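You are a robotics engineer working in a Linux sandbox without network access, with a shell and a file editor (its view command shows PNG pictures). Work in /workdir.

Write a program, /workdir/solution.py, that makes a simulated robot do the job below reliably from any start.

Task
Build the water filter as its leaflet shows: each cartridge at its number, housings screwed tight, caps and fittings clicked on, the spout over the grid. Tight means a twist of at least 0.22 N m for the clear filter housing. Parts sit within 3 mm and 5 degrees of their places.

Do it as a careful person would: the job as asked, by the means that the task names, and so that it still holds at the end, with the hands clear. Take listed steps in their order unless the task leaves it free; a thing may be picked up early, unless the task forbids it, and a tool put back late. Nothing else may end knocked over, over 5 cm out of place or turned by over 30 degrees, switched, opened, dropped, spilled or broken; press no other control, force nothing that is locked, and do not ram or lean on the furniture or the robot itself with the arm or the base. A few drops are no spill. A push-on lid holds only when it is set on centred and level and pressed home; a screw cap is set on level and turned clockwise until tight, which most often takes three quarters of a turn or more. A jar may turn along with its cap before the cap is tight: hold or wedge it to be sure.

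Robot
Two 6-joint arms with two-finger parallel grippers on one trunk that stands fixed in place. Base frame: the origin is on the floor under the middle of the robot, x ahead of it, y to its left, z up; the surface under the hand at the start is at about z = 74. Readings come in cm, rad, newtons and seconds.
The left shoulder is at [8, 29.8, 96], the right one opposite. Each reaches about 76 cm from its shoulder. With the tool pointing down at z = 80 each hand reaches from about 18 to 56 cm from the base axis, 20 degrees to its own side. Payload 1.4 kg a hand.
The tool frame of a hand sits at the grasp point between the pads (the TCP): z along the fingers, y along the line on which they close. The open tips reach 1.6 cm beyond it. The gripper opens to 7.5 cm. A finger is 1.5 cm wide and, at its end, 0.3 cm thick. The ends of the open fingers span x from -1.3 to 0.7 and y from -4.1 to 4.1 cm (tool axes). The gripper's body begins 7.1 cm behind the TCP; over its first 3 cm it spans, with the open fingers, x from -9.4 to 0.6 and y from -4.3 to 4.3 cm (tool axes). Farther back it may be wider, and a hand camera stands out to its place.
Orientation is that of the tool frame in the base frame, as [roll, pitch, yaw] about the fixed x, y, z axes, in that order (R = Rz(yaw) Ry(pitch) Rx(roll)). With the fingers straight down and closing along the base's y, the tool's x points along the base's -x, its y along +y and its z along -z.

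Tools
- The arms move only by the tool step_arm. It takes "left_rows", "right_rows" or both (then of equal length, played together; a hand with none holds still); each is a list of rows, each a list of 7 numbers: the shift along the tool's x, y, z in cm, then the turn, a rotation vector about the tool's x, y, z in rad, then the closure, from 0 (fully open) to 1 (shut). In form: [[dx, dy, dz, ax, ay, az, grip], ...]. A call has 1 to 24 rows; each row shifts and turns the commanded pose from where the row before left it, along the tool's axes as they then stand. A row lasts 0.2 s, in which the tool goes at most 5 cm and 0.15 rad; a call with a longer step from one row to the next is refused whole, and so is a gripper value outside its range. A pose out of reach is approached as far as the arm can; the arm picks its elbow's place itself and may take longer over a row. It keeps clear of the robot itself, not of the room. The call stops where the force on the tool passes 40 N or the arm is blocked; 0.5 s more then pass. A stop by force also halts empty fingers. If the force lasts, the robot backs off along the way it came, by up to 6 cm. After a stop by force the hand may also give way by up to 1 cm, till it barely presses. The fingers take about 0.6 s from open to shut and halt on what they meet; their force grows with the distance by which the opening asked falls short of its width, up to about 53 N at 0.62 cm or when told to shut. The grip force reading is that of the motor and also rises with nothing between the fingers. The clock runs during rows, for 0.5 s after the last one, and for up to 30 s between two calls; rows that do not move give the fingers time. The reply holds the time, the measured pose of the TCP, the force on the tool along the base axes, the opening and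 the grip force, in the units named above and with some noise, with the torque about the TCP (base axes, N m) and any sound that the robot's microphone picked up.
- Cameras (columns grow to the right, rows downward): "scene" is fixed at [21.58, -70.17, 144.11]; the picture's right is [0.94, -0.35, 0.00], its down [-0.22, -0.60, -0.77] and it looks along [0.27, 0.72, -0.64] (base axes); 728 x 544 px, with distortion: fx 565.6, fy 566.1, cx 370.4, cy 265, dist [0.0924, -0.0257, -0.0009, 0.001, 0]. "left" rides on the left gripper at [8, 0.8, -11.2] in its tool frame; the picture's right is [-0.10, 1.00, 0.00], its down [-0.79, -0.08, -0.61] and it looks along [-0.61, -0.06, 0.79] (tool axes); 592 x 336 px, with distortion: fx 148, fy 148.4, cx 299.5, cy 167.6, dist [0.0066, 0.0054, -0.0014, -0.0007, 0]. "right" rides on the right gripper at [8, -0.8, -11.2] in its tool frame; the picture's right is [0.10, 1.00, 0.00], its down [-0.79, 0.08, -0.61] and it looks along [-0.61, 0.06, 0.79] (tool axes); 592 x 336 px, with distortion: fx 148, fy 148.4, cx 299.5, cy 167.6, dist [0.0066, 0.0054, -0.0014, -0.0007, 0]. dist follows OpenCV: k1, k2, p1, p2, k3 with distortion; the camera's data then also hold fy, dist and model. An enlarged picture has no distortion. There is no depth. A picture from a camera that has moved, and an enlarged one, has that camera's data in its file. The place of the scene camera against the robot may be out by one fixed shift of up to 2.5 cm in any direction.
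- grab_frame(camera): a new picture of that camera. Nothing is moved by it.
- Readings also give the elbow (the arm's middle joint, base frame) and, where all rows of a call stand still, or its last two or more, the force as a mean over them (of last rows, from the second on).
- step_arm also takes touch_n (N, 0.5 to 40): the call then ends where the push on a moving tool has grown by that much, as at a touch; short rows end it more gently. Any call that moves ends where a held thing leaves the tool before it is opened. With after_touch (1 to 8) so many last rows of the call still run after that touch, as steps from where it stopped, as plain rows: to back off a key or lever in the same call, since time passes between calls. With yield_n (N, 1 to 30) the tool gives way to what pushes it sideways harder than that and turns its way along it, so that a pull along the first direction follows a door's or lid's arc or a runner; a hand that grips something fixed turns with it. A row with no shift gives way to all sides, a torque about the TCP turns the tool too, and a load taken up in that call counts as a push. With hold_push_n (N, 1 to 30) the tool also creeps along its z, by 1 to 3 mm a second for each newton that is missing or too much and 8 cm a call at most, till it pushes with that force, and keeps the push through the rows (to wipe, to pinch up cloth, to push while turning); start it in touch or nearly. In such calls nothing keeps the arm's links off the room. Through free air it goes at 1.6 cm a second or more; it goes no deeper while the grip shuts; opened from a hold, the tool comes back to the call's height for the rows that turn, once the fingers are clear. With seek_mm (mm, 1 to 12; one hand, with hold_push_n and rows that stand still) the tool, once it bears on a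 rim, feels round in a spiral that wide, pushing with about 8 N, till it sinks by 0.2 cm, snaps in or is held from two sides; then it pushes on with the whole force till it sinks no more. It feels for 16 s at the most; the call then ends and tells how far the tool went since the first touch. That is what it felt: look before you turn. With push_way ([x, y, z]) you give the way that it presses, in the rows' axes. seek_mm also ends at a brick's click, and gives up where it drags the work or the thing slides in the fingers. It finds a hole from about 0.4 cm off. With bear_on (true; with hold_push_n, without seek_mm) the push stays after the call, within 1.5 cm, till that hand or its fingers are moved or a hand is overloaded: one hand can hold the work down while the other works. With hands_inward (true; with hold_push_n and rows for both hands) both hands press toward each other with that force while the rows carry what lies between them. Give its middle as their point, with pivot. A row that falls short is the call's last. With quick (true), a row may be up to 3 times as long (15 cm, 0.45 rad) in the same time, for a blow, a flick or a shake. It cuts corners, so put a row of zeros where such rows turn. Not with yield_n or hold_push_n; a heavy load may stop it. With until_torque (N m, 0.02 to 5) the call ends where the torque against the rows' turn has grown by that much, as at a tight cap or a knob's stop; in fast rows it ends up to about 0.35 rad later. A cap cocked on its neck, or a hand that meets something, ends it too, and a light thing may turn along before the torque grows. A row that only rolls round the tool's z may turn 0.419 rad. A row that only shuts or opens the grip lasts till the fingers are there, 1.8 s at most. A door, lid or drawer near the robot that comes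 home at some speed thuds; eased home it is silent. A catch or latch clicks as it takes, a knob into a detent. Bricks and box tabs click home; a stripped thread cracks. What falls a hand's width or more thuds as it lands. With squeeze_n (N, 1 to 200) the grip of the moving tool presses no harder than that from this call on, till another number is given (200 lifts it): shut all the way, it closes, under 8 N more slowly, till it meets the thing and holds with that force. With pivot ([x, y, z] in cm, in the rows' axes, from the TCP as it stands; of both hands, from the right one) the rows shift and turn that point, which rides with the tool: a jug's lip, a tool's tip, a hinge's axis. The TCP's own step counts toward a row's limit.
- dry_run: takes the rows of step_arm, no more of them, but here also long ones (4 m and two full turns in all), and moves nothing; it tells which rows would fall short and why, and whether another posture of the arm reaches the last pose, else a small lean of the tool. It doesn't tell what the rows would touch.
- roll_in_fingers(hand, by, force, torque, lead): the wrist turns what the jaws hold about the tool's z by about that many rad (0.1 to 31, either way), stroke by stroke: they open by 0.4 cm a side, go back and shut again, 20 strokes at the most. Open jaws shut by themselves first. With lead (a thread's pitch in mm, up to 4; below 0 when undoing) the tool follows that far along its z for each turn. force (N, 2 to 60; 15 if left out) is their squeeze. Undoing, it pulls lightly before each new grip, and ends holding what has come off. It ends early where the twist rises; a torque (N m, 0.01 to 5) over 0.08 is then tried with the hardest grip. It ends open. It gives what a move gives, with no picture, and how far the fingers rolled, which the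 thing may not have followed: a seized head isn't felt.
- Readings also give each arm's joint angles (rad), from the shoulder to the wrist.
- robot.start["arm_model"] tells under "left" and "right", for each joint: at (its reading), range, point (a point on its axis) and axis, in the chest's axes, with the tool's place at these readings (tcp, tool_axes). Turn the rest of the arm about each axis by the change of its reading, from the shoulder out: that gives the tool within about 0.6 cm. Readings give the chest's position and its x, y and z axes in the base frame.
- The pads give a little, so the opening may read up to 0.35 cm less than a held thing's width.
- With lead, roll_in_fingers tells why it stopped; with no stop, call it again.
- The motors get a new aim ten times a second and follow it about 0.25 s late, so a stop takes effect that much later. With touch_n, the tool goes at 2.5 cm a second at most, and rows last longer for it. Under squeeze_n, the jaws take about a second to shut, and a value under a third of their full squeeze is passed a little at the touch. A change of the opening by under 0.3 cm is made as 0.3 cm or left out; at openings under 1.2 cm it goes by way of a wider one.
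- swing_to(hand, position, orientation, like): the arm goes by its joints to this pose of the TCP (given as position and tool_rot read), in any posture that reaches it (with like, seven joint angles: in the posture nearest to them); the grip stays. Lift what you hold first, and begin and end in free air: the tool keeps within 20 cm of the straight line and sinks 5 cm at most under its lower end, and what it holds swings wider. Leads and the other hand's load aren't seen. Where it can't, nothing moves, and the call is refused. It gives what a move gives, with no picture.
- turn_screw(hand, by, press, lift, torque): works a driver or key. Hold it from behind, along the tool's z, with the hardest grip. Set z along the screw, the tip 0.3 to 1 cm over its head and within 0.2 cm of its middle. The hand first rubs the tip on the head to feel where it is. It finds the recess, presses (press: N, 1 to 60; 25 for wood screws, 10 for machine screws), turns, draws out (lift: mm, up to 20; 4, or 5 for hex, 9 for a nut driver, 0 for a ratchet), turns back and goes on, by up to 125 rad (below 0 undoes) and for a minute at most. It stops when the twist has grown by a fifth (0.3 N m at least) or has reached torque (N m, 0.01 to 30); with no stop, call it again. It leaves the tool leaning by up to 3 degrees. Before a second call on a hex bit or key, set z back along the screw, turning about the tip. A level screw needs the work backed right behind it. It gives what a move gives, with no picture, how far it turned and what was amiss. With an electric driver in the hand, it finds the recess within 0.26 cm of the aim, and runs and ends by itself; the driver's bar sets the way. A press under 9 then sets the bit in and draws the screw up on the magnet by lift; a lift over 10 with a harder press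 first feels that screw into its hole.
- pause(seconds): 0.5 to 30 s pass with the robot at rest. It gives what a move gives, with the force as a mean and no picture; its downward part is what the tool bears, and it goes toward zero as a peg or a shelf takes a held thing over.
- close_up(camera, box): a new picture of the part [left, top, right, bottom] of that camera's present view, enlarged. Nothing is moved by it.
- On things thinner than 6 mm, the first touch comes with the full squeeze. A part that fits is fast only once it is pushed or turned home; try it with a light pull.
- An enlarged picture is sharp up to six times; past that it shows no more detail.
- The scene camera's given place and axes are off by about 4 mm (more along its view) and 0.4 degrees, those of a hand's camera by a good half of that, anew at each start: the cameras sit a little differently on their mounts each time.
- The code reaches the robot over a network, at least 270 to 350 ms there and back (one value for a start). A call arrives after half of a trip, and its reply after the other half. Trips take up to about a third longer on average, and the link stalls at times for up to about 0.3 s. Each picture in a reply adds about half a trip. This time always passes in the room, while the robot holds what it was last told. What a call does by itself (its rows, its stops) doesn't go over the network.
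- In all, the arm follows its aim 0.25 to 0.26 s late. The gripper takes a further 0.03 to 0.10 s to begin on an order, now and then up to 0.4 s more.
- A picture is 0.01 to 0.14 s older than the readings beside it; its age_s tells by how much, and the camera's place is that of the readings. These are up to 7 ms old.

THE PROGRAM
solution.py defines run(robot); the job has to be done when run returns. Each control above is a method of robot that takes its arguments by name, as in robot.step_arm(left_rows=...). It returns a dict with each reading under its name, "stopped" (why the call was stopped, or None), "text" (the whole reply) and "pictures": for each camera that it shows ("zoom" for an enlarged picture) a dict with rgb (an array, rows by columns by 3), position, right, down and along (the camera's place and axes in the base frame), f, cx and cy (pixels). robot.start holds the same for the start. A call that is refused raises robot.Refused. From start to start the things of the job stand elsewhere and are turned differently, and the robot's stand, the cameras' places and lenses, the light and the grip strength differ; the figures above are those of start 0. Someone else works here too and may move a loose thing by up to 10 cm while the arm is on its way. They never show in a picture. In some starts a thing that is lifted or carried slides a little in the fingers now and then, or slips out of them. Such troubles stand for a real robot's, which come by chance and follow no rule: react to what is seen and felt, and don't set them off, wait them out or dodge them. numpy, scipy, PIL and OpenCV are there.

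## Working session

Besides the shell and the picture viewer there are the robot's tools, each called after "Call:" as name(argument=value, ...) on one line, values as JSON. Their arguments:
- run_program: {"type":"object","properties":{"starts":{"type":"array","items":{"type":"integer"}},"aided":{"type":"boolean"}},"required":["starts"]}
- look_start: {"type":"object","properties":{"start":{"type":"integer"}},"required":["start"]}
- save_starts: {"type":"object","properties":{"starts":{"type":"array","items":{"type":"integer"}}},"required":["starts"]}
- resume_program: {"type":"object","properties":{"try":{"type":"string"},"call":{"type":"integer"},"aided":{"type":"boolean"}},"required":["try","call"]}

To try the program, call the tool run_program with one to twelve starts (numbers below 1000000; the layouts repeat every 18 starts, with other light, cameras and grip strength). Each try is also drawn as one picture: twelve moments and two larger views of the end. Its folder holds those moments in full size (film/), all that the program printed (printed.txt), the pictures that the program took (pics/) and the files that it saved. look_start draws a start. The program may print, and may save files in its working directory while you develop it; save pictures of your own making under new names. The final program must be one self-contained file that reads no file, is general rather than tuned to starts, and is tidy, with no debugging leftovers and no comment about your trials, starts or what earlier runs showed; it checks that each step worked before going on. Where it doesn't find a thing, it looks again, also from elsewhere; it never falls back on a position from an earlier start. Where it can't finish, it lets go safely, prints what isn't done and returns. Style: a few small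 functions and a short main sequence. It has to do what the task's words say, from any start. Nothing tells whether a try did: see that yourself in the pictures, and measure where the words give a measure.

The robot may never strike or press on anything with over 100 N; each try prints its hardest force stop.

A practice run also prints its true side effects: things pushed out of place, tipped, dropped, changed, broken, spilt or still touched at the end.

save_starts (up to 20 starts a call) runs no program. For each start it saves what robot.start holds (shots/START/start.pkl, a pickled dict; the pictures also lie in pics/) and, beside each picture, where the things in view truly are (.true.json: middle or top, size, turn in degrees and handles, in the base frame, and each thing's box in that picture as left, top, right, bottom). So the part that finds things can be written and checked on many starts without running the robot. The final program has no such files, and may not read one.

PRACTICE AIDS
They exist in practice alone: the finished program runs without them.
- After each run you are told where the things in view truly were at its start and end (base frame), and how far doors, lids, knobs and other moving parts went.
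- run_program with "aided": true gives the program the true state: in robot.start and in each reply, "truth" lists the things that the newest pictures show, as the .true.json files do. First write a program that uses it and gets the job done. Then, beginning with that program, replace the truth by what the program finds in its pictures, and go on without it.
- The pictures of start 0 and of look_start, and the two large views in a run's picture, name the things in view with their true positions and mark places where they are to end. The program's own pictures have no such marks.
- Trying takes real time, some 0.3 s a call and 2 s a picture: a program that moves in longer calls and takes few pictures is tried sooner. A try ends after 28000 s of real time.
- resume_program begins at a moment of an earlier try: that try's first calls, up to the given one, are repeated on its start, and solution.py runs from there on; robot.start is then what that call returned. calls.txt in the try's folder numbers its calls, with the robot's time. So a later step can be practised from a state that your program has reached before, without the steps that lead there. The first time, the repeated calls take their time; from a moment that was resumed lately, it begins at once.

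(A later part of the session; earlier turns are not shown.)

```bash
cd /workdir/src; cat a_geometry.py b_shapes.py c_parts.py
```

```text
"""Builds the water filter of the leaflet with two arms. Lengths are in cm, poses are 4 x 4 matrices."""
from contextlib import suppress
from copy import copy
from functools import cache, cached_property

import cv2
import numpy as np
from numpy.linalg import inv, norm
from scipy import ndimage
from scipy.optimize import least_squares
from scipy.spatial import ConvexHull
from scipy.spatial.transform import Rotation

cv2.setNumThreads(1)
RANDOM = np.random.default_rng(0)
PI = np.pi
UP = np.array([0., 0., 1.])
TABLE = 74.0


class Setback(Exception):
    """A step did not work; it may be tried again."""


# ---------------------------------------------------------------- poses

def pose(shift=(0, 0, 0), turn=(0, 0, 0)):
    """The pose, or array of poses, with this shift and rotation vector."""
    shift, turn = np.broadcast_arrays(np.asarray(shift, float), np.asarray(turn, float))
    out = np.zeros(shift.shape[:-1] + (4, 4))
    out[..., :3, :3] = Rotation.from_rotvec(turn.reshape(-1, 3).copy()).as_matrix().reshape(shift.shape + (3,))
    out[..., :3, 3] = shift
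    out[..., 3, 3] = 1
    return out


def spin(axis, angle):
    return pose(turn=np.multiply.outer(angle, np.eye(3)['xyz'.index(axis)]))


def exp(twist):
    return pose(twist[..., :3], twist[..., 3:])


def log(frame):
    turn = Rotation.from_matrix(frame[..., :3, :3].reshape(-1, 3, 3)).as_rotvec()
    return np.concatenate([frame[..., :3, 3], turn.reshape(frame.shape[:-2] + (3,))], -1)


def apply(frame, points):
    return np.asarray(points, float) @ np.swapaxes(frame[..., :3, :3], -1, -2) + frame[..., None, :3, 3]


def unit(vectors):
    return vectors / (norm(vectors, axis=-1, keepdims=True) + 1e-12)


def circle(count):
    return np.arange(count) * 2 * PI / count


def raised(frames, height):
    return pose(np.multiply.outer(height, UP)) @ frames


def level(frame, height):
    """The frame set upright at this height."""
    return pose((*frame[:2, 3], height), (0, 0, np.arctan2(frame[1, 0], frame[0, 0])))


def doubt(frame, shift, turn):
    """Columns: the small motions of these sizes along and about the axes of frame, as twists."""
    axes, origin = frame[:3, :3], frame[:3, 3]
    twists = np.block([[axes, np.cross(origin, axes.T).T], [np.zeros((3, 3)), axes]])
    return twists * np.r_[np.broadcast_to(shift, 3), np.broadcast_to(turn, 3)]


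def climb(score, frames, spread, rounds=6, brood=60):
    """Improves each frame by ever smaller random motions; gives frames and scores, best first."""
    for level in range(rounds):
        twists = RANDOM.normal(size=(len(frames), brood, spread.shape[-1])) @ np.swapaxes(spread, -1, -2)
        twists[:, 0] = 0
        trials = frames[:, None] @ exp(twists * .7 ** level)
        scores = score(trials.reshape(-1, 4, 4)).reshape(len(frames), brood)
        frames = trials[np.arange(len(frames)), scores.argmax(1)]
    order = np.argsort(-scores.max(1))
    return frames[order], scores.max(1)[order]


# ---------------------------------------------------------------- kinematics

LOW = np.array([-2.58, -1.536, .30, -1.536, -1.536, -2.059])
HIGH = np.array([2.58, 2.059, 3.054, 1.536, 1.536, 2.059])


def links(side, joints):
    """Frames of the six links and of the tool; side is 1 for the left arm, -1 for the right."""
    q = np.moveaxis(np.asarray(joints, float), -1, 0)
    chain = [((6, 30 * side, 96), 'z', q[0]), ((2, 0, 0), 'y', q[1]), ((0, 0, 26.4), 'y', q[2] - PI / 2),
             ((24.5, 0, 6), 'y', q[3]), ((7.4, 0, 0), 'z', -q[4]), ((0, 0, 0), 'x', q[5]),
             ((16.63, 0, -4.4), 'y', PI / 2)]
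    frames = [np.eye(4)]
    for shift, axis, angle in chain:
        frames.append(frames[-1] @ pose(shift, np.multiply.outer(angle, np.eye(3)['xyz'.index(axis)])))
    return frames[1:]


def forward(side, joints):
    return links(side, joints)[-1]


def inverse(side, tool):
    """The joint angles for these tool poses; out of reach they lie beyond the joints' ranges."""
    x, y, z, place = (tool[..., :3, i] for i in range(4))
    wrist = place - 16.63 * z - 4.4 * x - (6, 30 * side, 96)
    yaw = np.arctan2(wrist[..., 1], wrist[..., 0])
    cos, sin = np.cos(yaw), np.sin(yaw)
    across = [v[..., 1] * cos - v[..., 0] * sin for v in (x, y, z)]
    pitch = np.arctan2(-z[..., 2], z[..., 0] * cos + z[..., 1] * sin)
    out = np.hypot(wrist[..., 0], wrist[..., 1]) - 2 - 7.4 * np.cos(pitch)
    up = wrist[..., 2] + 7.4 * np.sin(pitch)
    upper, fore = 26.4, np.hypot(24.5, 6)
    bend = np.arccos(np.clip((out ** 2 + up ** 2 - upper ** 2 - fore ** 2) / (2 * upper * fore), -1, 1))
    shoulder = np.arctan2(out, up) - np.arctan2(fore * np.sin(bend), upper + fore * np.cos(bend))
    elbow = bend + np.arctan2(6, 24.5)
    return np.stack([yaw, shoulder, elbow, pitch - shoulder - elbow + PI / 2,
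                     -np.arcsin(np.clip(across[2], -1, 1)), np.arctan2(across[0], across[1])], -1)


def sag(side, joints):
    """How far the joints give under the arm's weight."""
    frames = links(side, joints)
    masses = [(1, (0, 0, 13), 1.2), (2, (12, 0, 4), .9), (3, (4, 0, 0), .4), (5, (6, 0, 0), 1.)]
    give = np.zeros(6)
    for joint, axis, softness in ((1, (0, 1, 0), .0007), (2, (0, 1, 0), .0031), (3, (0, 1, 0), .0052),
                                  (4, (0, 0, -1), .017)):
        moment = sum(mass * (apply(frames[link], [at])[0] - frames[joint][:3, 3])
                     for link, at, mass in masses if link >= joint)
        give[joint] = softness * np.cross(moment, -.098 * UP) @ frames[joint][:3, :3] @ axis
    return give
# ---------------------------------------------------------------- shapes

def hull(points):
    """The face planes of a convex hull, and samples of its edges: point, direction and both normals."""
    body = ConvexHull(points)
    planes, samples = body.equations, []
    for face, neighbours in enumerate(body.neighbors):
        for corner, other in enumerate(neighbours):
            if face < other and planes[face, :3] @ planes[other, :3] < 1 - 1e-6:
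                a, b = points[np.delete(body.simplices[face], corner)]
                count = max(1, round(norm(b - a) / .25))
                samples += [(a + (b - a) * t, unit(b - a), planes[face, :3], planes[other, :3])
                            for t in (np.arange(count) + .5) / count]
    return np.unique(planes.round(5), axis=0), np.array(samples)


def scatter(points, count, gap):
    """Up to count of the points, evenly spread and at least gap apart."""
    chosen, far = [0], norm(points - points[0], axis=1)
    while len(chosen) < count and far.max() > gap:
        chosen.append(far.argmax())
        far = np.minimum(far, norm(points - points[chosen[-1]], axis=1))
    return points[chosen]


class Solid:
    """A convex piece of a shape, maybe with a convex hollow. With along, only edges that run that way show."""

    def __init__(self, colour, points, hollow=None, along=None):
        self.colour, self.points = colour, points
        self.planes, self.edges = hull(points)
        self.hollow = np.array([[0, 0, 1, 1e3]])
        if hollow is not None:
            walls, rims = hull(hollow)
            self.hollow = walls[norm(walls[:, None] - self.planes, axis=2).min(1) > 1e-3]
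            rims = rims[(rims[:, 2] * rims[:, 3]).sum(1) < .85]
            rims[:, 3] = -rims[:, 2]
            self.edges = np.vstack([self.edges, rims])
        if along is not None:
            self.edges = self.edges[abs(self.edges[:, 1] @ unit(np.asarray(along))) > .3]

    def moved(self, frame):
        solid = copy(self)
        solid.points, solid.edges = apply(frame, self.points), self.edges @ frame[:3, :3].T
        solid.edges[:, 0] += frame[:3, 3]
        solid.planes, solid.hollow = self.planes @ inv(frame), self.hollow @ inv(frame)
        return solid

    def holds(self, points, margin):
        depth = [(points @ planes[:, :3].T + planes[:, 3]).max(-1) for planes in (self.planes, self.hollow)]
        return (depth[0] < margin) & (depth[1] > -margin)


def lathe(*profile, at=(0, 0, 0), sides=36):
    """Points of the body of revolution with this profile of (radius, height)."""
    return np.array([(r * np.cos(a), r * np.sin(a), z) for r, z in profile for a in circle(sides)]) + at


def block(length, width, bottom, top, at=(0, 0, 0)):
    return np.array([(i * length / 2, j * width / 2, z) for i in (-1, 1) for j in (-1, 1) for z in (bottom, top)]) + at


def bent_tube(colour, centre, bend, radius, angles):
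    """Solids of a tube that runs round the z axis of the frame centre."""
    section = apply(pose((bend, 0, 0), (PI / 2, 0, 0)), lathe((radius, 0), sides=12))
    cuts = apply(centre @ spin('z', angles), section)
    solids = [Solid(colour, np.vstack(pair)) for pair in zip(cuts, cuts[1:])]
    for solid, a, b in zip(solids, cuts, cuts[1:]):
        solid.edges = solid.edges[abs(solid.edges[:, 1] @ unit(b.mean(0) - a.mean(0))) > .9]
    return solids


class Shape:
    """A rigid body made of solids: what it hides, its outline from a viewpoint and how far points are from it."""

    def __init__(self, *solids):
        self.solids = solids
        self.edges = np.vstack([solid.edges for solid in solids])
        self.points = np.vstack([solid.points for solid in solids])
        self.low, self.high = self.points.min(0), self.points.max(0)
        self.middle = (self.low + self.high) / 2
        self.radius = norm(self.points - self.middle, axis=1).max()
        groups = [planes for s in solids if s.colour != 'clear' for planes in (s.planes, s.hollow)]
        self.planes = np.vstack(groups).astype(np.float32)
        self.firsts = np.cumsum([0] + [len(planes) for planes in groups[:-1]])

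    def hides(self, points, eye, margin):
        rays = eye - points
        reach = np.clip(((self.middle - points) * rays).sum(1) / (rays ** 2).sum(1), 0, 1)
        hidden = norm(points + reach[:, None] * rays - self.middle, axis=1) < self.radius + max(margin, 0)
        if hidden.any():
            grown = np.repeat(np.resize([margin, -margin], len(self.firsts)), np.diff([*self.firsts, len(self.planes)]))
            slope = self.planes[:, :3] @ rays[hidden].T.astype(np.float32) + np.float32(1e-9)
            cross = ((grown - self.planes[:, 3])[:, None] - self.planes[:, :3] @ points[hidden].T).astype(np.float32)
            cross /= np.where(slope == 0, 1, slope)
            enter = np.maximum(np.maximum.reduceat(np.where(slope < 0, cross, 0), self.firsts), 0)
            leave = np.minimum(np.minimum.reduceat(np.where(slope > 0, cross, 1), self.firsts), 1)
            through_hollow = (enter[1::2] <= enter[::2]) & (leave[1::2] >= leave[::2])
            hidden[hidden] = ((enter[::2] < leave[::2]) & ~through_hollow).any(0)
        return hidden

    def outline(self, eye):
        """Points and directions of the edges that show from a viewpoint where nothing hides them."""
        points, ways, one, two = self.edges.transpose(1, 0, 2)
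        facing = ((eye - points) * one).sum(1), ((eye - points) * two).sum(1)
        shows = (facing[0] * facing[1] < 0) | (((one * two).sum(1) < .6) & (facing[0] > 0))
        return points[shows], ways[shows]

    @cached_property
    def grid(self):
        """Cell size, and for each cell the number of its solid (0 for none) and the distance to the shape."""
        cell = max(.1, (self.high - self.low).prod() ** (1 / 3) / 90)
        owner = np.zeros(np.rint((self.high - self.low) / cell).astype(int) + 1, np.uint8)
        for number, solid in enumerate(self.solids, 1):
            first, last = (np.rint((f(solid.points, 0) - self.low) / cell).astype(int) for f in (np.min, np.max))
            for layer in range(first[2], last[2] + 1):
                index = np.mgrid[first[0]:last[0] + 1, first[1]:last[1] + 1, layer:layer + 1].reshape(3, -1).T
                owner[tuple(index[solid.holds(self.low + index * cell, cell / 2)].T)] = number
        return cell, owner, (ndimage.distance_transform_edt(owner == 0) * cell).astype(np.float32)

    def distance(self, points):
        cell, _, distances = self.grid
        inside = np.clip(points, self.low, self.high)
        index = np.rint((inside - self.low) / cell).astype(int)
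        return np.hypot(distances[index[..., 0], index[..., 1], index[..., 2]], norm(points - inside, axis=-1))

    @cached_property
    def skin(self):
        """Points spread evenly over the shape's edges."""
        return scatter(self.edges[:, 0], 90, .5)


class Body:
    """A shape at a pose."""

    def __init__(self, shape, frame):
        self.shape, self.frame = shape, frame

    @property
    def middle(self):
        return apply(self.frame, [self.shape.middle])[0]

    def hides(self, points, eye, margin):
        local = apply(inv(self.frame), np.vstack([eye, points]))
        return self.shape.hides(local[1:], local[0], margin)
# ---------------------------------------------------------------- the things of the job

COLOURS = {  # tints and how much they vary
    'red': [(1.05, -.08, -.5), (.25, .13, .5)], 'orange': [(.7, -.38, -.3), (.15, .12, .4)],
    'blue': [(-.33, .53, -.35), (.2, .16, .5)], 'wood': [(.43, -.19, -.28), (.09, .07, .3)],
    'white': [(.155, .045, .25), (.06, .055, .33)], 'steel': [(.145, .08, .15), (.07, .06, .6)],
    'grey': [(.12, .115, -.35), (.06, .055, .3)], 'black': [(.13, .09, -1.1), (.1, .08, .45)]}
BASE_HEIGHT = 3.3
NECKS = [(4.2, 8.8, 0), (4.2, 0, 0), (4.2, -8.8, 0)]
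SPOUT_STUB, KNOB_STUB, ELBOW_STUB = (-4.4, 10.2, 0), (-4.4, -5.2, 0), (-4.4, -10.4, 0)
NECK_HEIGHT = 1.52
DISH_FRAME = (-4.4, 3, 0)
FINGER_SECTIONS = np.array([(1.45, -.52, .25), (.25, -1.35, .49), (-1.35, -2.87, .83), (-3.15, -4.94, 1.56),
                            (-5.2, -8.97, 2.42), (-6.6, -9.1, 2.3)])  # height, back edge and thickness
FINGERTIP = [(-.52, 0, 1.5), (.63, 0, 1.5)]


def base_shape():
    corner = lathe((.47, -BASE_HEIGHT), (.47, -.47), (.41, -.24), (.24, -.06), (0, 0), sides=12)
    solids = [Solid('white', np.vstack([corner + (.1 + x, y, 0) for x in (-8.13, 8.13) for y in (-12.53, 12.53)])),
              Solid('white', block(6.2, 9.2, 0, .38, DISH_FRAME), block(5.7, 8.7, 0, .38, DISH_FRAME))]
    solids[0].edges = solids[0].edges[solids[0].edges[:, 0, 2] > .6 - BASE_HEIGHT]
    for at in NECKS:
        solids += [Solid('grey', *(lathe((radius, 0), (radius, NECK_HEIGHT), at=at) for radius in (2.38, 2.02))),
                   Solid('grey', lathe((.6, 0), (.6, 2.5), (.4, 3), at=at, sides=24))]
    for at in (SPOUT_STUB, KNOB_STUB, ELBOW_STUB):
        solids.append(Solid('grey', lathe((.58, 0), (.58, 1.08), (.44, 1.38), at=at, sides=24)))
    return Shape(*solids)


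def finger_solids(side, opening=0.):
    cuts = [[(x, side * (opening / 2 + y), z) for x in (back, .63) for y in (0, thick)]
            for z, back, thick in FINGER_SECTIONS]
    return [Solid('black', np.vstack(pair), along=UP) for pair in zip(cuts, cuts[1:])]


BASE = base_shape()
FINGERS = {side: Shape(*finger_solids(side)) for side in (-1, 1)}
OPEN_JAWS = Shape(*finger_solids(-1, 7.5)[:4], *finger_solids(1, 7.5)[:4])
PALM = Shape(Solid('black', block(9.6, 9.6, -9.6, -5.6, (-4.1, 0, 0))))
TRUNK = Body(Shape(Solid('black', block(20, 68, 70, 85.7, (6.5, 0, 0))),
                   *(Solid('black', lathe((5.6, 85), (5.6, 99.4), at=(6, y, 0), sides=12)) for y in (-30, 30))), pose())
LIMBS = {1: Shape(Solid('white', block(9, 9, -5, 31))), 2: Shape(Solid('white', block(34, 9, -4, 10, (12, 0, 0)))),
         3: Shape(Solid('black', block(14, 8, -4, 8, (4, 0, 0)))),
         6: Shape(Solid('black', block(7, 7, -17, -9, (-4.4, 0, 0))), Solid('black', block(12, 4, -14.5, -10.5, (5, 0, 0))))}


class Kind(Shape):
    """A kind of loose thing; its frame is at the middle of its foot, with z up as it is built in.

    rests: how it may lie on the table; wobble: how far it may lean from that; fold: the turns about z that leave it
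    the same; under: the colours of what lies on it.
    """

    def __init__(self, name, solids, rests=(pose(),), wobble=.01, fold=24, under=()):
        super().__init__(*solids)
        self.name, self.colours, self.rests, self.wobble = name, [solids[0].colour, *under], np.array(rests), wobble
        self.twins = spin('z', circle(fold))

    @cached_property
    def probes(self):
        """Points in the solids of the thing's own colour, and points a little outside its shape."""
        points = RANDOM.uniform(self.low - 1.3, self.high + 1.3, (9000, 3))
        inside = np.any([solid.holds(points, .02) for solid in self.solids if solid.colour in self.colours], 0)
        return scatter(points[inside], 60, 0), scatter(points[abs(self.distance(points) - 1) < .3], 60, 0)

    def likeness(self, tints):
        return np.max([np.exp(-(((tints - middle) / spread) ** 2).sum(-1) / 2)
                       for middle, spread in np.float32([COLOURS[colour] for colour in self.colours])], 0)

    def resembles(self, colour):
        return colour in COLOURS and self.likeness(COLOURS[colour][0]) > .1

    def apart(self, one, others):
        """How far poses of the thing are from one pose."""
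        marks = [(0, 0, 0), (0, 0, self.high[2] + self.high[0]), (0, self.low[1] * (len(self.twins) < 3), 0)]
        return norm(apply(one @ self.twins[:2], marks) - apply(others, marks)[..., None, :, :], axis=-1).max(-1).min(-1)


def lying(height, middle, roll=0., slope=0.):
    """The pose of a thing on its side, with this point of its axis at this height."""
    return pose((0, 0, height)) @ spin('y', PI / 2 + slope) @ pose((0, 0, -middle), (0, 0, roll))


def cartridge(colour):
    return Kind(f'{colour} cartridge', [Solid(colour, lathe((1.9, 0), (1.9, 9.38), (1.7, 9.6))),
                                        Solid('grey', lathe((.67, 9.6), (.67, 10.08), (.55, 10.3), sides=24))],
                [pose(), lying(1.9, 4.7)])


RING = Kind('ring', [Solid('red', lathe((2.95, .1), (2.95, .39)), lathe((2.44, .1), (2.44, .39))),
                     Solid('red', lathe((2.95, .39), (2.85, .5)), lathe((2.44, .39), (2.54, .5)))],
            [pose((0, 0, z)) for z in (0, 1.8)], .12)
CARTRIDGES = [cartridge(colour) for colour in ('white', 'black', 'orange')]
CAP = Kind('cap', [Solid('blue', lathe((1.5, 0), (1.5, 1.17), (1.3, 1.38)))], [pose(), lying(1.5, .69)])
KNOB = Kind('knob', [Solid('black', lathe((1.5, 0), (1.5, 2.05), (1.2, 2.4)))], [pose(), lying(1.5, 1.2)])
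HOUSING = Kind('housing', [Solid('blue', lathe((2.88, 0), (2.88, 1.73)), lathe((2.47, 0), (2.47, 1.73))),
                           Solid('blue', lathe((2.88, 9.05), (2.88, 10.6)), lathe((2.6, 9.05), (2.6, 10.6))),
                           Solid('clear', lathe((2.8, .1), (2.8, 11), (2.04, 11.6)))], [pose(), lying(2.88, 5.8)])
DISH = Kind('dish', [Solid('grey', block(5.55, 8.5, 0, 1.58), block(5.11, 8.06, .24, 1.58))], fold=2)
GRID = Kind('grid', [*[Solid('steel', block(.26, 7.7, 0, 2.3, (x, 0, 0))) for x in (-2.22, 2.22)],
                     *[Solid('steel', block(4.7, .7, 2.15, 2.3, (0, 1.167 * y, 0))) for y in range(-3, 4)]], fold=2)
ELBOW = Kind('elbow', [Solid('grey', lathe((1.1, 0), (1.1, 2.66), (.79, 3.05)), lathe((.62, 0), (.62, 1.4))),
                       Solid('grey', apply(pose((0, 0, 2.12), (PI / 2, 0, 0)),
                                           lathe((.67, .8), (.67, 2.04), (.57, 2.34), sides=24)))],
             [pose(), lying(1.1, 1.5, .23), lying(1.1, 1.5, PI - .23)], .04, 1)
SPOUT = Kind('spout', [Solid('steel', lathe((1.63, 0), (1.63, 2.55), (.65, 3.3)), lathe((.62, 0), (.62, 1.4))),
                       Solid('steel', lathe((.48, 3.3), (.48, 9.05), sides=18), along=UP),
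                       *bent_tube('steel', pose((0, -3.53, 9.05), (0, PI / 2, 0)), 3.53, .48,
                                  np.linspace(PI / 2, 3 * PI / 2, 9))],
             [pose((0, 0, 1.2)), *[lying(z, 6, roll) for z in (1.3, 2.2) for roll in (0, PI)]], .12, 1)
RING_RACK = Kind('ring rack', [Solid('wood', block(7.7, 23.8, 0, 1)), Solid('wood', block(2, 23.8, 1, 1.77))],
                 fold=2, under=['red'])
SPOUT_RACK = Kind('spout rack', [Solid('wood', block(6, 11.6, 0, 1.2)),
                                 Solid('wood', lathe((.55, 1.2), (.55, 2.6), at=(0, 2.1, 0), sides=12))], fold=1)
LEAFLET = Kind('leaflet', [Solid('white', apply(spin('y', .41), block(.3, 43, 0, 30)))], fold=1)
LEAFLET.probes = [apply(spin('y', .41), points) for points in (
    [(0, y, z) for y in np.linspace(-21, 21, 15) for z in (.5, 3, 6, 10)],
    [(0, y, z) for y in (-23, 23) for z in range(1, 11)] + [(-1.5, y, -.6) for y in range(-20, 21, 2)])]
```

```bash
cd /workdir/src; cat d_vision.py e_arm.py
```

```text
# ---------------------------------------------------------------- fitting shapes to pictures

class View:
    """A picture without distortion, the pose of its camera and the bodies that may be in the way."""

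    def __init__(self, picture, camera, blockers=()):
        self.rgb, self.camera, self.blockers = picture['rgb'], camera, list(blockers)
        self.focal, self.centre = picture['f'], np.array([picture['cx'], picture['cy']])
        self.size = np.array(self.rgb.shape[1::-1])

    @cached_property
    def smooth(self):
        return cv2.GaussianBlur(np.sqrt(self.rgb + np.float32(15)), (0, 0), .8)

    @cached_property
    def tints(self):
        """Per pixel: log of red and of blue over green, and log brightness, with the table at (0, 0, 0)."""
        level = np.log(cv2.GaussianBlur(self.rgb.astype(np.float32), (0, 0), .7) + 6)
        tint = np.dstack([level[..., 0] - level[..., 1], level[..., 2] - level[..., 1], level.mean(2)])
        table = np.array([-.16, -.1, 5.05], np.float32)
        for width in (.09, .05, .03):
            near = (norm(tint[..., :2] - table[:2], axis=2) < width) & (tint[..., 2] > 4.3)
            table = np.median(tint[near], axis=0) if near.mean() > .01 else table
        return tint - table

    def colouring(self, kind, known):
        """Two planes: how much each pixel has the kind's colour, and 0 where known bodies hide or resemble it."""
        free = np.zeros(self.rgb.shape[:2], np.uint8)
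        free[1:-1, 1:-1] = 1
        for body in [*self.blockers, *known]:
            for solid in body.shape.solids:
                counts = body in self.blockers or np.ptp(solid.points[:, 2]) > 5 or kind.resembles(solid.colour)
                if counts and (apply(inv(self.camera) @ body.frame, solid.points)[:, 2] > .5).all():
                    cv2.fillConvexPoly(free, cv2.convexHull(self.pixels(body.frame, solid.points).astype(np.int32)), 0)
        free = cv2.erode(free, np.ones((3, 3))).astype(np.float32)
        return np.dstack([kind.likeness(self.tints) * free, free])

    def pixels(self, frames, points):
        seen = apply(inv(self.camera) @ frames, points)
        return seen[..., :2] / np.maximum(seen[..., 2:], .1) * self.focal + self.centre

    def extent(self, shape, frame):
        """How large the shape shows, as far as it is in the picture."""
        at = self.pixels(frame, shape.skin)
        return at.std(0).mean() * ((at > 3) & (at < self.size - 4)).all(1).mean() ** 3

    def among(self, bodies):
        """The same view, with more bodies in the way."""
        view = copy(self)
        view.smooth, view.blockers = self.smooth, [*self.blockers, *bodies]
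        return view

    def outline(self, shape, frame):
        """The edge points of the shape that the picture should show, and their normals in the picture."""
        eye = self.camera[:3, 3]
        points, ways = shape.outline(apply(inv(frame), [eye])[0])
        at = self.pixels(frame, points)
        shown = ((at > 3) & (at < self.size - 4)).all(1)
        for body, margin in [(Body(shape, frame), -.03), *((body, .07) for body in self.blockers)]:
            shown[shown] = ~body.hides(apply(frame, points[shown]), eye, margin)
        ways = unit(self.pixels(frame, points + .01 * ways) - at)
        return points[shown], (ways[:, ::-1] * (1, -1))[shown]

    def grain(self, blur):
        """At each pixel, how strongly edges nearby run one way, as a vector of twice their normal's angle."""
        image = cv2.GaussianBlur(self.smooth, (0, 0), 1)
        gx, gy = (cv2.Sobel(image, -1, *order, scale=1 / 8) for order in ((1, 0), (0, 1)))
        xx, yy, xy = (gx * gx).sum(2), (gy * gy).sum(2), (gx * gy).sum(2)
        return cv2.GaussianBlur(np.dstack([xx - yy, 2 * xy]) / (xx + yy + .06)[..., None], (0, 0), blur)

    def edges_near(self, at, normals, reach):
        """For each pixel the offset along its normal to the likeliest edge within reach, and a weight."""
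        steps = np.arange(-reach - 1, reach + 2)
        lines = at[:, None] + normals[:, None] * steps[:, None]
        profile = sum(sample(self.smooth, lines + (normals[:, ::-1] * (side, -side))[:, None]) for side in (-2, 0, 2))
        slope = norm(profile[:, 2:] - profile[:, :-2], axis=2) / 3
        left, mid, right = slope[:, :-2], slope[:, 1:-1], slope[:, 2:]
        peaks = mid * ((mid >= left) & (mid > right))
        best = np.arange(len(at)), (np.sqrt(peaks) * np.exp(-(steps[2:-2] / reach) ** 2)).argmax(1)
        shift = (left - right)[best] / np.minimum(2 * (left - 2 * mid + right)[best], -1e-6)
        return steps[2:-2][best[1]] + np.clip(shift, -1, 1), np.clip(peaks[best] / .4 - .5, 0, 1)


def sample(image, at):
    at = at.astype(np.float32)
    return cv2.remap(image, at[..., 0], at[..., 1], cv2.INTER_LINEAR, borderMode=cv2.BORDER_REPLICATE)


class Fit:
    """A pose refined on the edges in pictures. support: the share of the outline found; certainty: its information."""

    def __init__(self, views, shape, frame, guess, spread, reaches=(7, 5, 4, 3)):
        self.frame, self.support, self.found = frame, 0, 0
        self.certainty = prior = inv(spread @ spread.T)
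        for reach in reaches:
            sights = [(view, *view.outline(shape, self.frame)) for view in views]
            sights = [self.match(*sight, reach) for sight in sights if len(sight[1]) >= 12]
            if not sights:
                return
            weights = np.concatenate([sight[-1] for sight in sights])
            for _ in range(4):
                misses, slopes = map(np.concatenate, zip(*(self.misses(*sight[:-1]) for sight in sights)))
                weighted = slopes.T * weights / (1 + (3 * misses / reach) ** 2) ** 2
                self.certainty = weighted @ slopes + prior
                pull = weighted @ misses - prior @ log(inv(guess) @ self.frame)
                self.frame = self.frame @ exp(np.linalg.solve(self.certainty, pull))
        self.found = (weights * np.exp(-(misses / 1.5) ** 2)).sum()
        self.support = self.found / len(misses)

    def match(self, view, points, normals, reach):
        at = view.pixels(self.frame, points)
        offsets, weights = view.edges_near(at, normals, reach)
        return view, points, normals, at + normals * offsets[:, None], weights

    def misses(self, view, points, normals, edges):
        """How far each point is from its edge, and how it moves toward it with a twist of the frame."""
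        relative = inv(view.camera) @ self.frame
        seen = apply(relative, points)
        pull = np.c_[normals, -(normals * seen[:, :2]).sum(1) / seen[:, 2]] * view.focal / seen[:, 2:]
        pull = pull @ relative[:3, :3]
        return ((edges - view.pixels(self.frame, points)) * normals).sum(1), np.c_[pull, np.cross(points, pull)]


def locate(views, shape, guess, spread):
    """The best fit of the shape near the guess; spread holds the twists by which the guess may be out."""
    fits = [Fit(views, shape, guess, guess, spread)]
    frames, marks = guess @ exp(RANDOM.normal(size=(1500, spread.shape[1])) @ spread.T), []
    for view in views:
        points, normals = view.outline(shape, guess)
        if len(points) >= 12:
            some = RANDOM.permutation(len(points))[:150]
            nx, ny = normals[some].T
            blur = view.pixels(frames, points[some]).std(0).mean()
            marks.append((view, points[some], np.c_[nx * nx - ny * ny, 2 * nx * ny], blur))
    if marks:
        for coarseness, keep, size in ((1 / 7, 10, .4), (0, 6, .15)):
            grains = [view.grain(max(2, blur * coarseness)) for view, _, _, blur in marks]

            def score(trials):
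                return sum((sample(grain, view.pixels(trials, points)) * doubled).sum((1, 2))
                           for grain, (view, points, doubled, _) in zip(grains, marks))

            frames, _ = climb(score, frames[np.argsort(-score(frames))[:keep]], spread * size, rounds=4)
        fits += [Fit(views, shape, frame, guess, spread) for frame in frames[:3]]
    return max(fits, key=lambda fit: fit.found * fit.support)
# ---------------------------------------------------------------- an arm and its camera

FULL_OPENING = 7.5
FRICTION = np.array([.001, .003, .003, .009, .009, .009])  # how far each joint trails its command
STIFFNESS = np.array([300, 450, 290, 25, 13, 9])  # N m per rad
SCENE_VIEW = [0, 0, 728, 544]
TABLE_VIEW = [152, 0, 448, 168]  # the part of a hand's picture that the gripper leaves free


def camera_pose(picture):
    axes = Rotation.from_matrix(np.array([picture[key] for key in ('right', 'down', 'along')]).T)
    return pose(picture['position'], axes.as_rotvec())


class Camera:
    """lens holds the data of the camera's whole picture, and camera its pose."""

    def close_up(self, box):
        return self.robot.close_up(camera=self.name, box=[int(edge) for edge in box])['pictures']['zoom']

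    def zoom(self, points, margin, blockers=()):
        """A picture enlarged on these points."""
        wide = View(self.lens, self.camera)
        seen = apply(inv(self.camera), points)
        at = wide.pixels(np.eye(4), points)[seen[:, 2] > 3]
        if not ((at > 0) & (at < wide.size)).all(1).any():
            raise Setback('out of sight')
        pad = margin * wide.focal / max(np.median(seen[:, 2]), 5)
        low, high = np.maximum(at.min(0) - pad, 0), np.minimum(at.max(0) + pad, wide.size)
        half = wide.size * np.clip(((high - low) / wide.size).max(), 1 / 6, 1) / 2
        middle = np.clip((low + high) / 2, half, wide.size - half)
        return self.picture([*(middle - half), *(middle + half)], blockers)


class SceneCamera(Camera):
    """The fixed camera."""

    def __init__(self, robot):
        self.robot, self.name = robot, 'scene'
        self.lens = robot.start['pictures']['scene']
        self.camera = camera_pose(self.lens)

    def picture(self, box, blockers=()):
        return View(self.close_up(box), self.camera, blockers)


class Arm(Camera):
    """An arm, commanded in true poses: its readings are corrected by what the calibration finds."""

    def __init__(self, robot, name):
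        self.robot, self.name, self.side = robot, name, 1 if name == 'left' else -1
        self.offsets, self.shift = np.zeros(6), np.zeros(3)
        self.read(robot.start)
        self.aim, self.trail, self.closure = self.angles, np.zeros(6), 0.
        self.lens = robot.start['pictures'][name]
        self.mount = self.stated_mount = inv(forward(self.side, self.angles)) @ camera_pose(self.lens)
        self.parked = self.aside(.9)
        self.part = self.load = self.width = self.origin = None  # what it holds, how, and where it took it

    def read(self, reply):
        self.reply = reply
        turn = Rotation.from_euler('xyz', reply[f'{self.name}_tool_rot']).as_rotvec()
        self.note(pose(reply[f'{self.name}_position'], turn))
        self.opening = reply[f'{self.name}_gripper_width']

    def note(self, tool):
        self.angles = inverse(self.side, tool)
        self.bent = self.angles + sag(self.side, self.angles)

    @property
    def joints(self):
        return self.bent + self.offsets

    @property
    def tool(self):
        return self.place(self.joints)

    def place(self, joints):
        return pose(self.shift) @ forward(self.side, joints)

    def solve(self, tools):
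        return inverse(self.side, pose(-self.shift) @ tools)

    def room(self, joints):
        """How far the joints are from the ends of their ranges."""
        return np.minimum(joints - self.offsets - LOW, HIGH - joints + self.offsets).min(-1)

    def over(self, azimuth, radius, height, lean=0., roll=0.):
        """A tool pose given from the shoulder; azimuth and roll count outward, the fingers lean away."""
        swung = pose((6, 30 * self.side, height)) @ spin('z', azimuth * self.side) @ pose((radius, 0, 0))
        return swung @ spin('y', PI - lean) @ spin('z', roll * self.side)

    def overlook(self, x, y):
        """A tool pose high above all things, in which the camera has this point of the table in its free view."""
        ahead, outward = x - 6, y * self.side - 30
        far = np.hypot(ahead, outward)
        lean = np.clip((far - 25) / 90, .05, .5)
        radius = np.clip(far + 8.6 + 11 * lean - 37 * np.tan(lean + .27), 20, 52)
        return self.over(np.arctan2(outward, ahead), radius, 102, lean)

    def aside(self, azimuth):
        """A tool pose out of the other arm's way, in sight of the base."""
        return self.over(azimuth, 22, 102, .15, azimuth + .4)

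    def step(self, rows, **options):
        """Plays the rows; gives why they were stopped, or None."""
        rows = [[*map(float, row), self.closure] for row in rows]
        self.read(self.robot.step_arm(**{f'{self.name}_rows': rows}, **options))
        return self.reply['stopped']

    def play(self, aims, **options):
        """Commands these joint angles one after another, from the first, which is the present command."""
        tools = forward(self.side, aims)
        stopped = self.step(log(inv(tools[:-1]) @ tools[1:]), **options)
        self.aim, self.trail = (self.angles, np.zeros(6)) if stopped else (aims[-1], self.trail)
        return stopped

    def follow(self, path, speed=1., **options):
        """Moves through these joint angles, easing in and out and making up for the joints' friction."""
        path = np.vstack([self.joints, path])
        fine = np.vstack([path[:1]] + [np.linspace(a, b, 9)[1:] for a, b in zip(path, path[1:])])
        tools = forward(self.side, fine)
        steps = log(inv(tools[:-1]) @ tools[1:])
        way = np.r_[0, np.maximum(norm(steps[:, :3], axis=1) / 4.2, norm(steps[:, 3:], axis=1) / .115).cumsum()]
        count = int(1.45 * way[-1] / speed) + 2
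        if count > 24:
            half = np.searchsorted(way, way[-1] / 2).clip(1, len(way) - 2)
            return self.follow(fine[1:half + 1], speed, **options) or self.follow(fine[half + 1:], speed, **options)
        times = np.linspace(0, 1, count + 1)
        eased = way[-1] * (times / 4 + 3 / 8 * (1 - np.cos(PI * times)))
        goals = np.array([np.interp(eased, way, joint) for joint in fine.T]).T
        goals -= np.outer(times, sag(self.side, fine[-1]) - sag(self.side, fine[0]))
        aims, trail = [np.clip(self.aim, self.angles - FRICTION - .01, self.angles + FRICTION + .01)], self.trail
        for change in np.diff(goals, axis=0):
            before, trail = trail, np.clip(trail + 5 * change, -FRICTION, FRICTION)
            aims.append(aims[-1] + change + trail - before)
        self.trail = trail
        before = self.joints; stopped = self.play(aims, **options); note_move(self, before, fine[-1], trail, count, options, stopped); return stopped  # dev
        return self.play(aims, **options)

    def line(self, tool, speed=.5, **options):
        """Moves the tool straight to a pose."""
        motion = log(inv(self.tool) @ tool)
        path = self.solve(self.tool @ exp(np.outer(np.linspace(0, 1, 6)[1:], motion)))
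        if self.room(path).min() < -.02:
            raise Setback('out of reach')
        return self.follow(path, speed, **options)

    def reach(self, tool, **options):
        """Moves the tool straight to a pose, and again while the soft joints leave it short."""
        for _ in range(3):
            stopped = self.line(tool, **options)
            if self.miss(tool) < .22:
                break
        return stopped

    def miss(self, tool):
        """How far the tool is from a pose, in cm, counting a turn as the way that it makes at 8 cm."""
        motion = log(inv(self.tool) @ tool)
        return max(norm(motion[:3]), 8 * norm(motion[3:]))

    def update_part(self):
        """Moves the held part's pose along with the tool."""
        if self.part:
            self.part.frame = self.tool @ self.load

    def update_load(self):
        """Takes from the held part's pose how it sits in the fingers."""
        if self.part:
            self.load = inv(self.tool) @ self.part.frame

    def centre(self, goal):
        """Brings the load's foot over a point, by the two joints with the least friction."""
        joints = np.eye(6)[[0, 2]]
        for attempt in range(8):
            here = (self.tool @ self.load)[:3, 3]
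            if norm((goal - here)[:2]) < .05 + attempt / 100:
                break
            slopes = ((self.place(self.joints + 1e-3 * joints) @ self.load)[:, :3, 3] - here).T / 1e-3
            aims = self.aim, self.aim + np.linalg.solve(slopes[:2], (goal - here)[:2]) * (.9, .6) @ joints
            self.play(aims)

    def bearing(self, force):
        """The options that keep the tool pressed down with this force."""
        return dict(hold_push_n=force, push_way=(-forward(self.side, self.angles)[2, :3]).tolist())

    def seek(self):
        """Feels round for the hole on whose rim the load stands."""
        self.step(np.zeros((3, 6)), seek_mm=3, **self.bearing(8))
        self.aim, self.trail = self.angles, np.zeros(6)

    def push(self, force):
        """Pushes the load, which touches its seat, straight down and eases off; gives the force that was felt.

        Each joint is commanded beyond its angle by what its share of the force takes, so that no force goes sideways.
        """
        heights = (self.place(self.joints + 1e-3 * np.eye(7, 6, -1)) @ self.load)[:, 2, 3]
        per_newton = 10 * (heights[0] - heights[1:]) / STIFFNESS
        start = self.aim
        aim, felt = start + self.solve(raised(self.tool, -.2)) - self.joints, 0
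        for _ in range(4):
            aim = aim + .7 * (force + 1 - felt) * per_newton
            stopped = self.play(np.linspace(self.aim, aim, 6))
            felt = self.reply[f'{self.name}_ft_force'][2]
            say('   push', self.reply[f'{self.name}_ft_force'], (self.tool @ self.load)[:3, 3], stopped)  # dev
            if stopped or felt > force - 2:
                break
        if not stopped:
            self.play(np.linspace(self.aim, start, 6))
        return felt

    def twist(self, frame, angle):
        """Strains clockwise about the upright axis of a frame and eases off; gives the torque that was felt."""
        start = self.aim
        turned = self.solve(frame @ spin('z', -angle) @ inv(frame) @ self.tool)
        self.play(np.linspace(start, start + turned - self.joints, 4))
        self.step(np.zeros((2, 6)))
        force, torque = (self.reply[f'{self.name}_ft_{what}'] for what in ('force', 'torque'))
        felt = torque[2] + np.cross((self.tool - frame)[:3, 3] / 100, force)[2]
        self.play(np.linspace(self.aim, start, 3))
        return felt

    def grip(self, opening, squeeze=200):
        self.closure = float(np.clip(1 - opening / FULL_OPENING, 0, 1))
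        self.step(np.zeros((1, 6)), squeeze_n=squeeze)

    @property
    def camera(self):
        return self.tool @ self.mount

    def hand(self):
        """The bodies of the gripper as its camera sees them."""
        fingers = [Body(FINGERS[side], self.tool @ pose((0, side * self.opening / 2, 0))) for side in (-1, 1)]
        return fingers + [Body(PALM, self.tool)]

    def limbs(self, joints):
        frames = pose(self.shift) @ np.array(links(self.side, joints))
        return [Body(shape, frames[link]) for link, shape in LIMBS.items()] + [Body(PALM, frames[-1])]

    def picture(self, box, blockers=()):
        picture = self.close_up(box)
        self.note(camera_pose(picture) @ inv(self.stated_mount))
        return View(picture, self.camera, [*self.hand(), *blockers])

    def find_fingers(self):
        """Corrects the camera's place on the gripper by where it sees the open fingers."""
        view = self.picture([180, 110, 420, 246])
        view.blockers = self.hand()[2:]
        fit = locate([view], OPEN_JAWS, self.tool, doubt(self.mount, .25, .005))
        return inv(fit.frame) @ self.camera if fit.support > .4 else None
```

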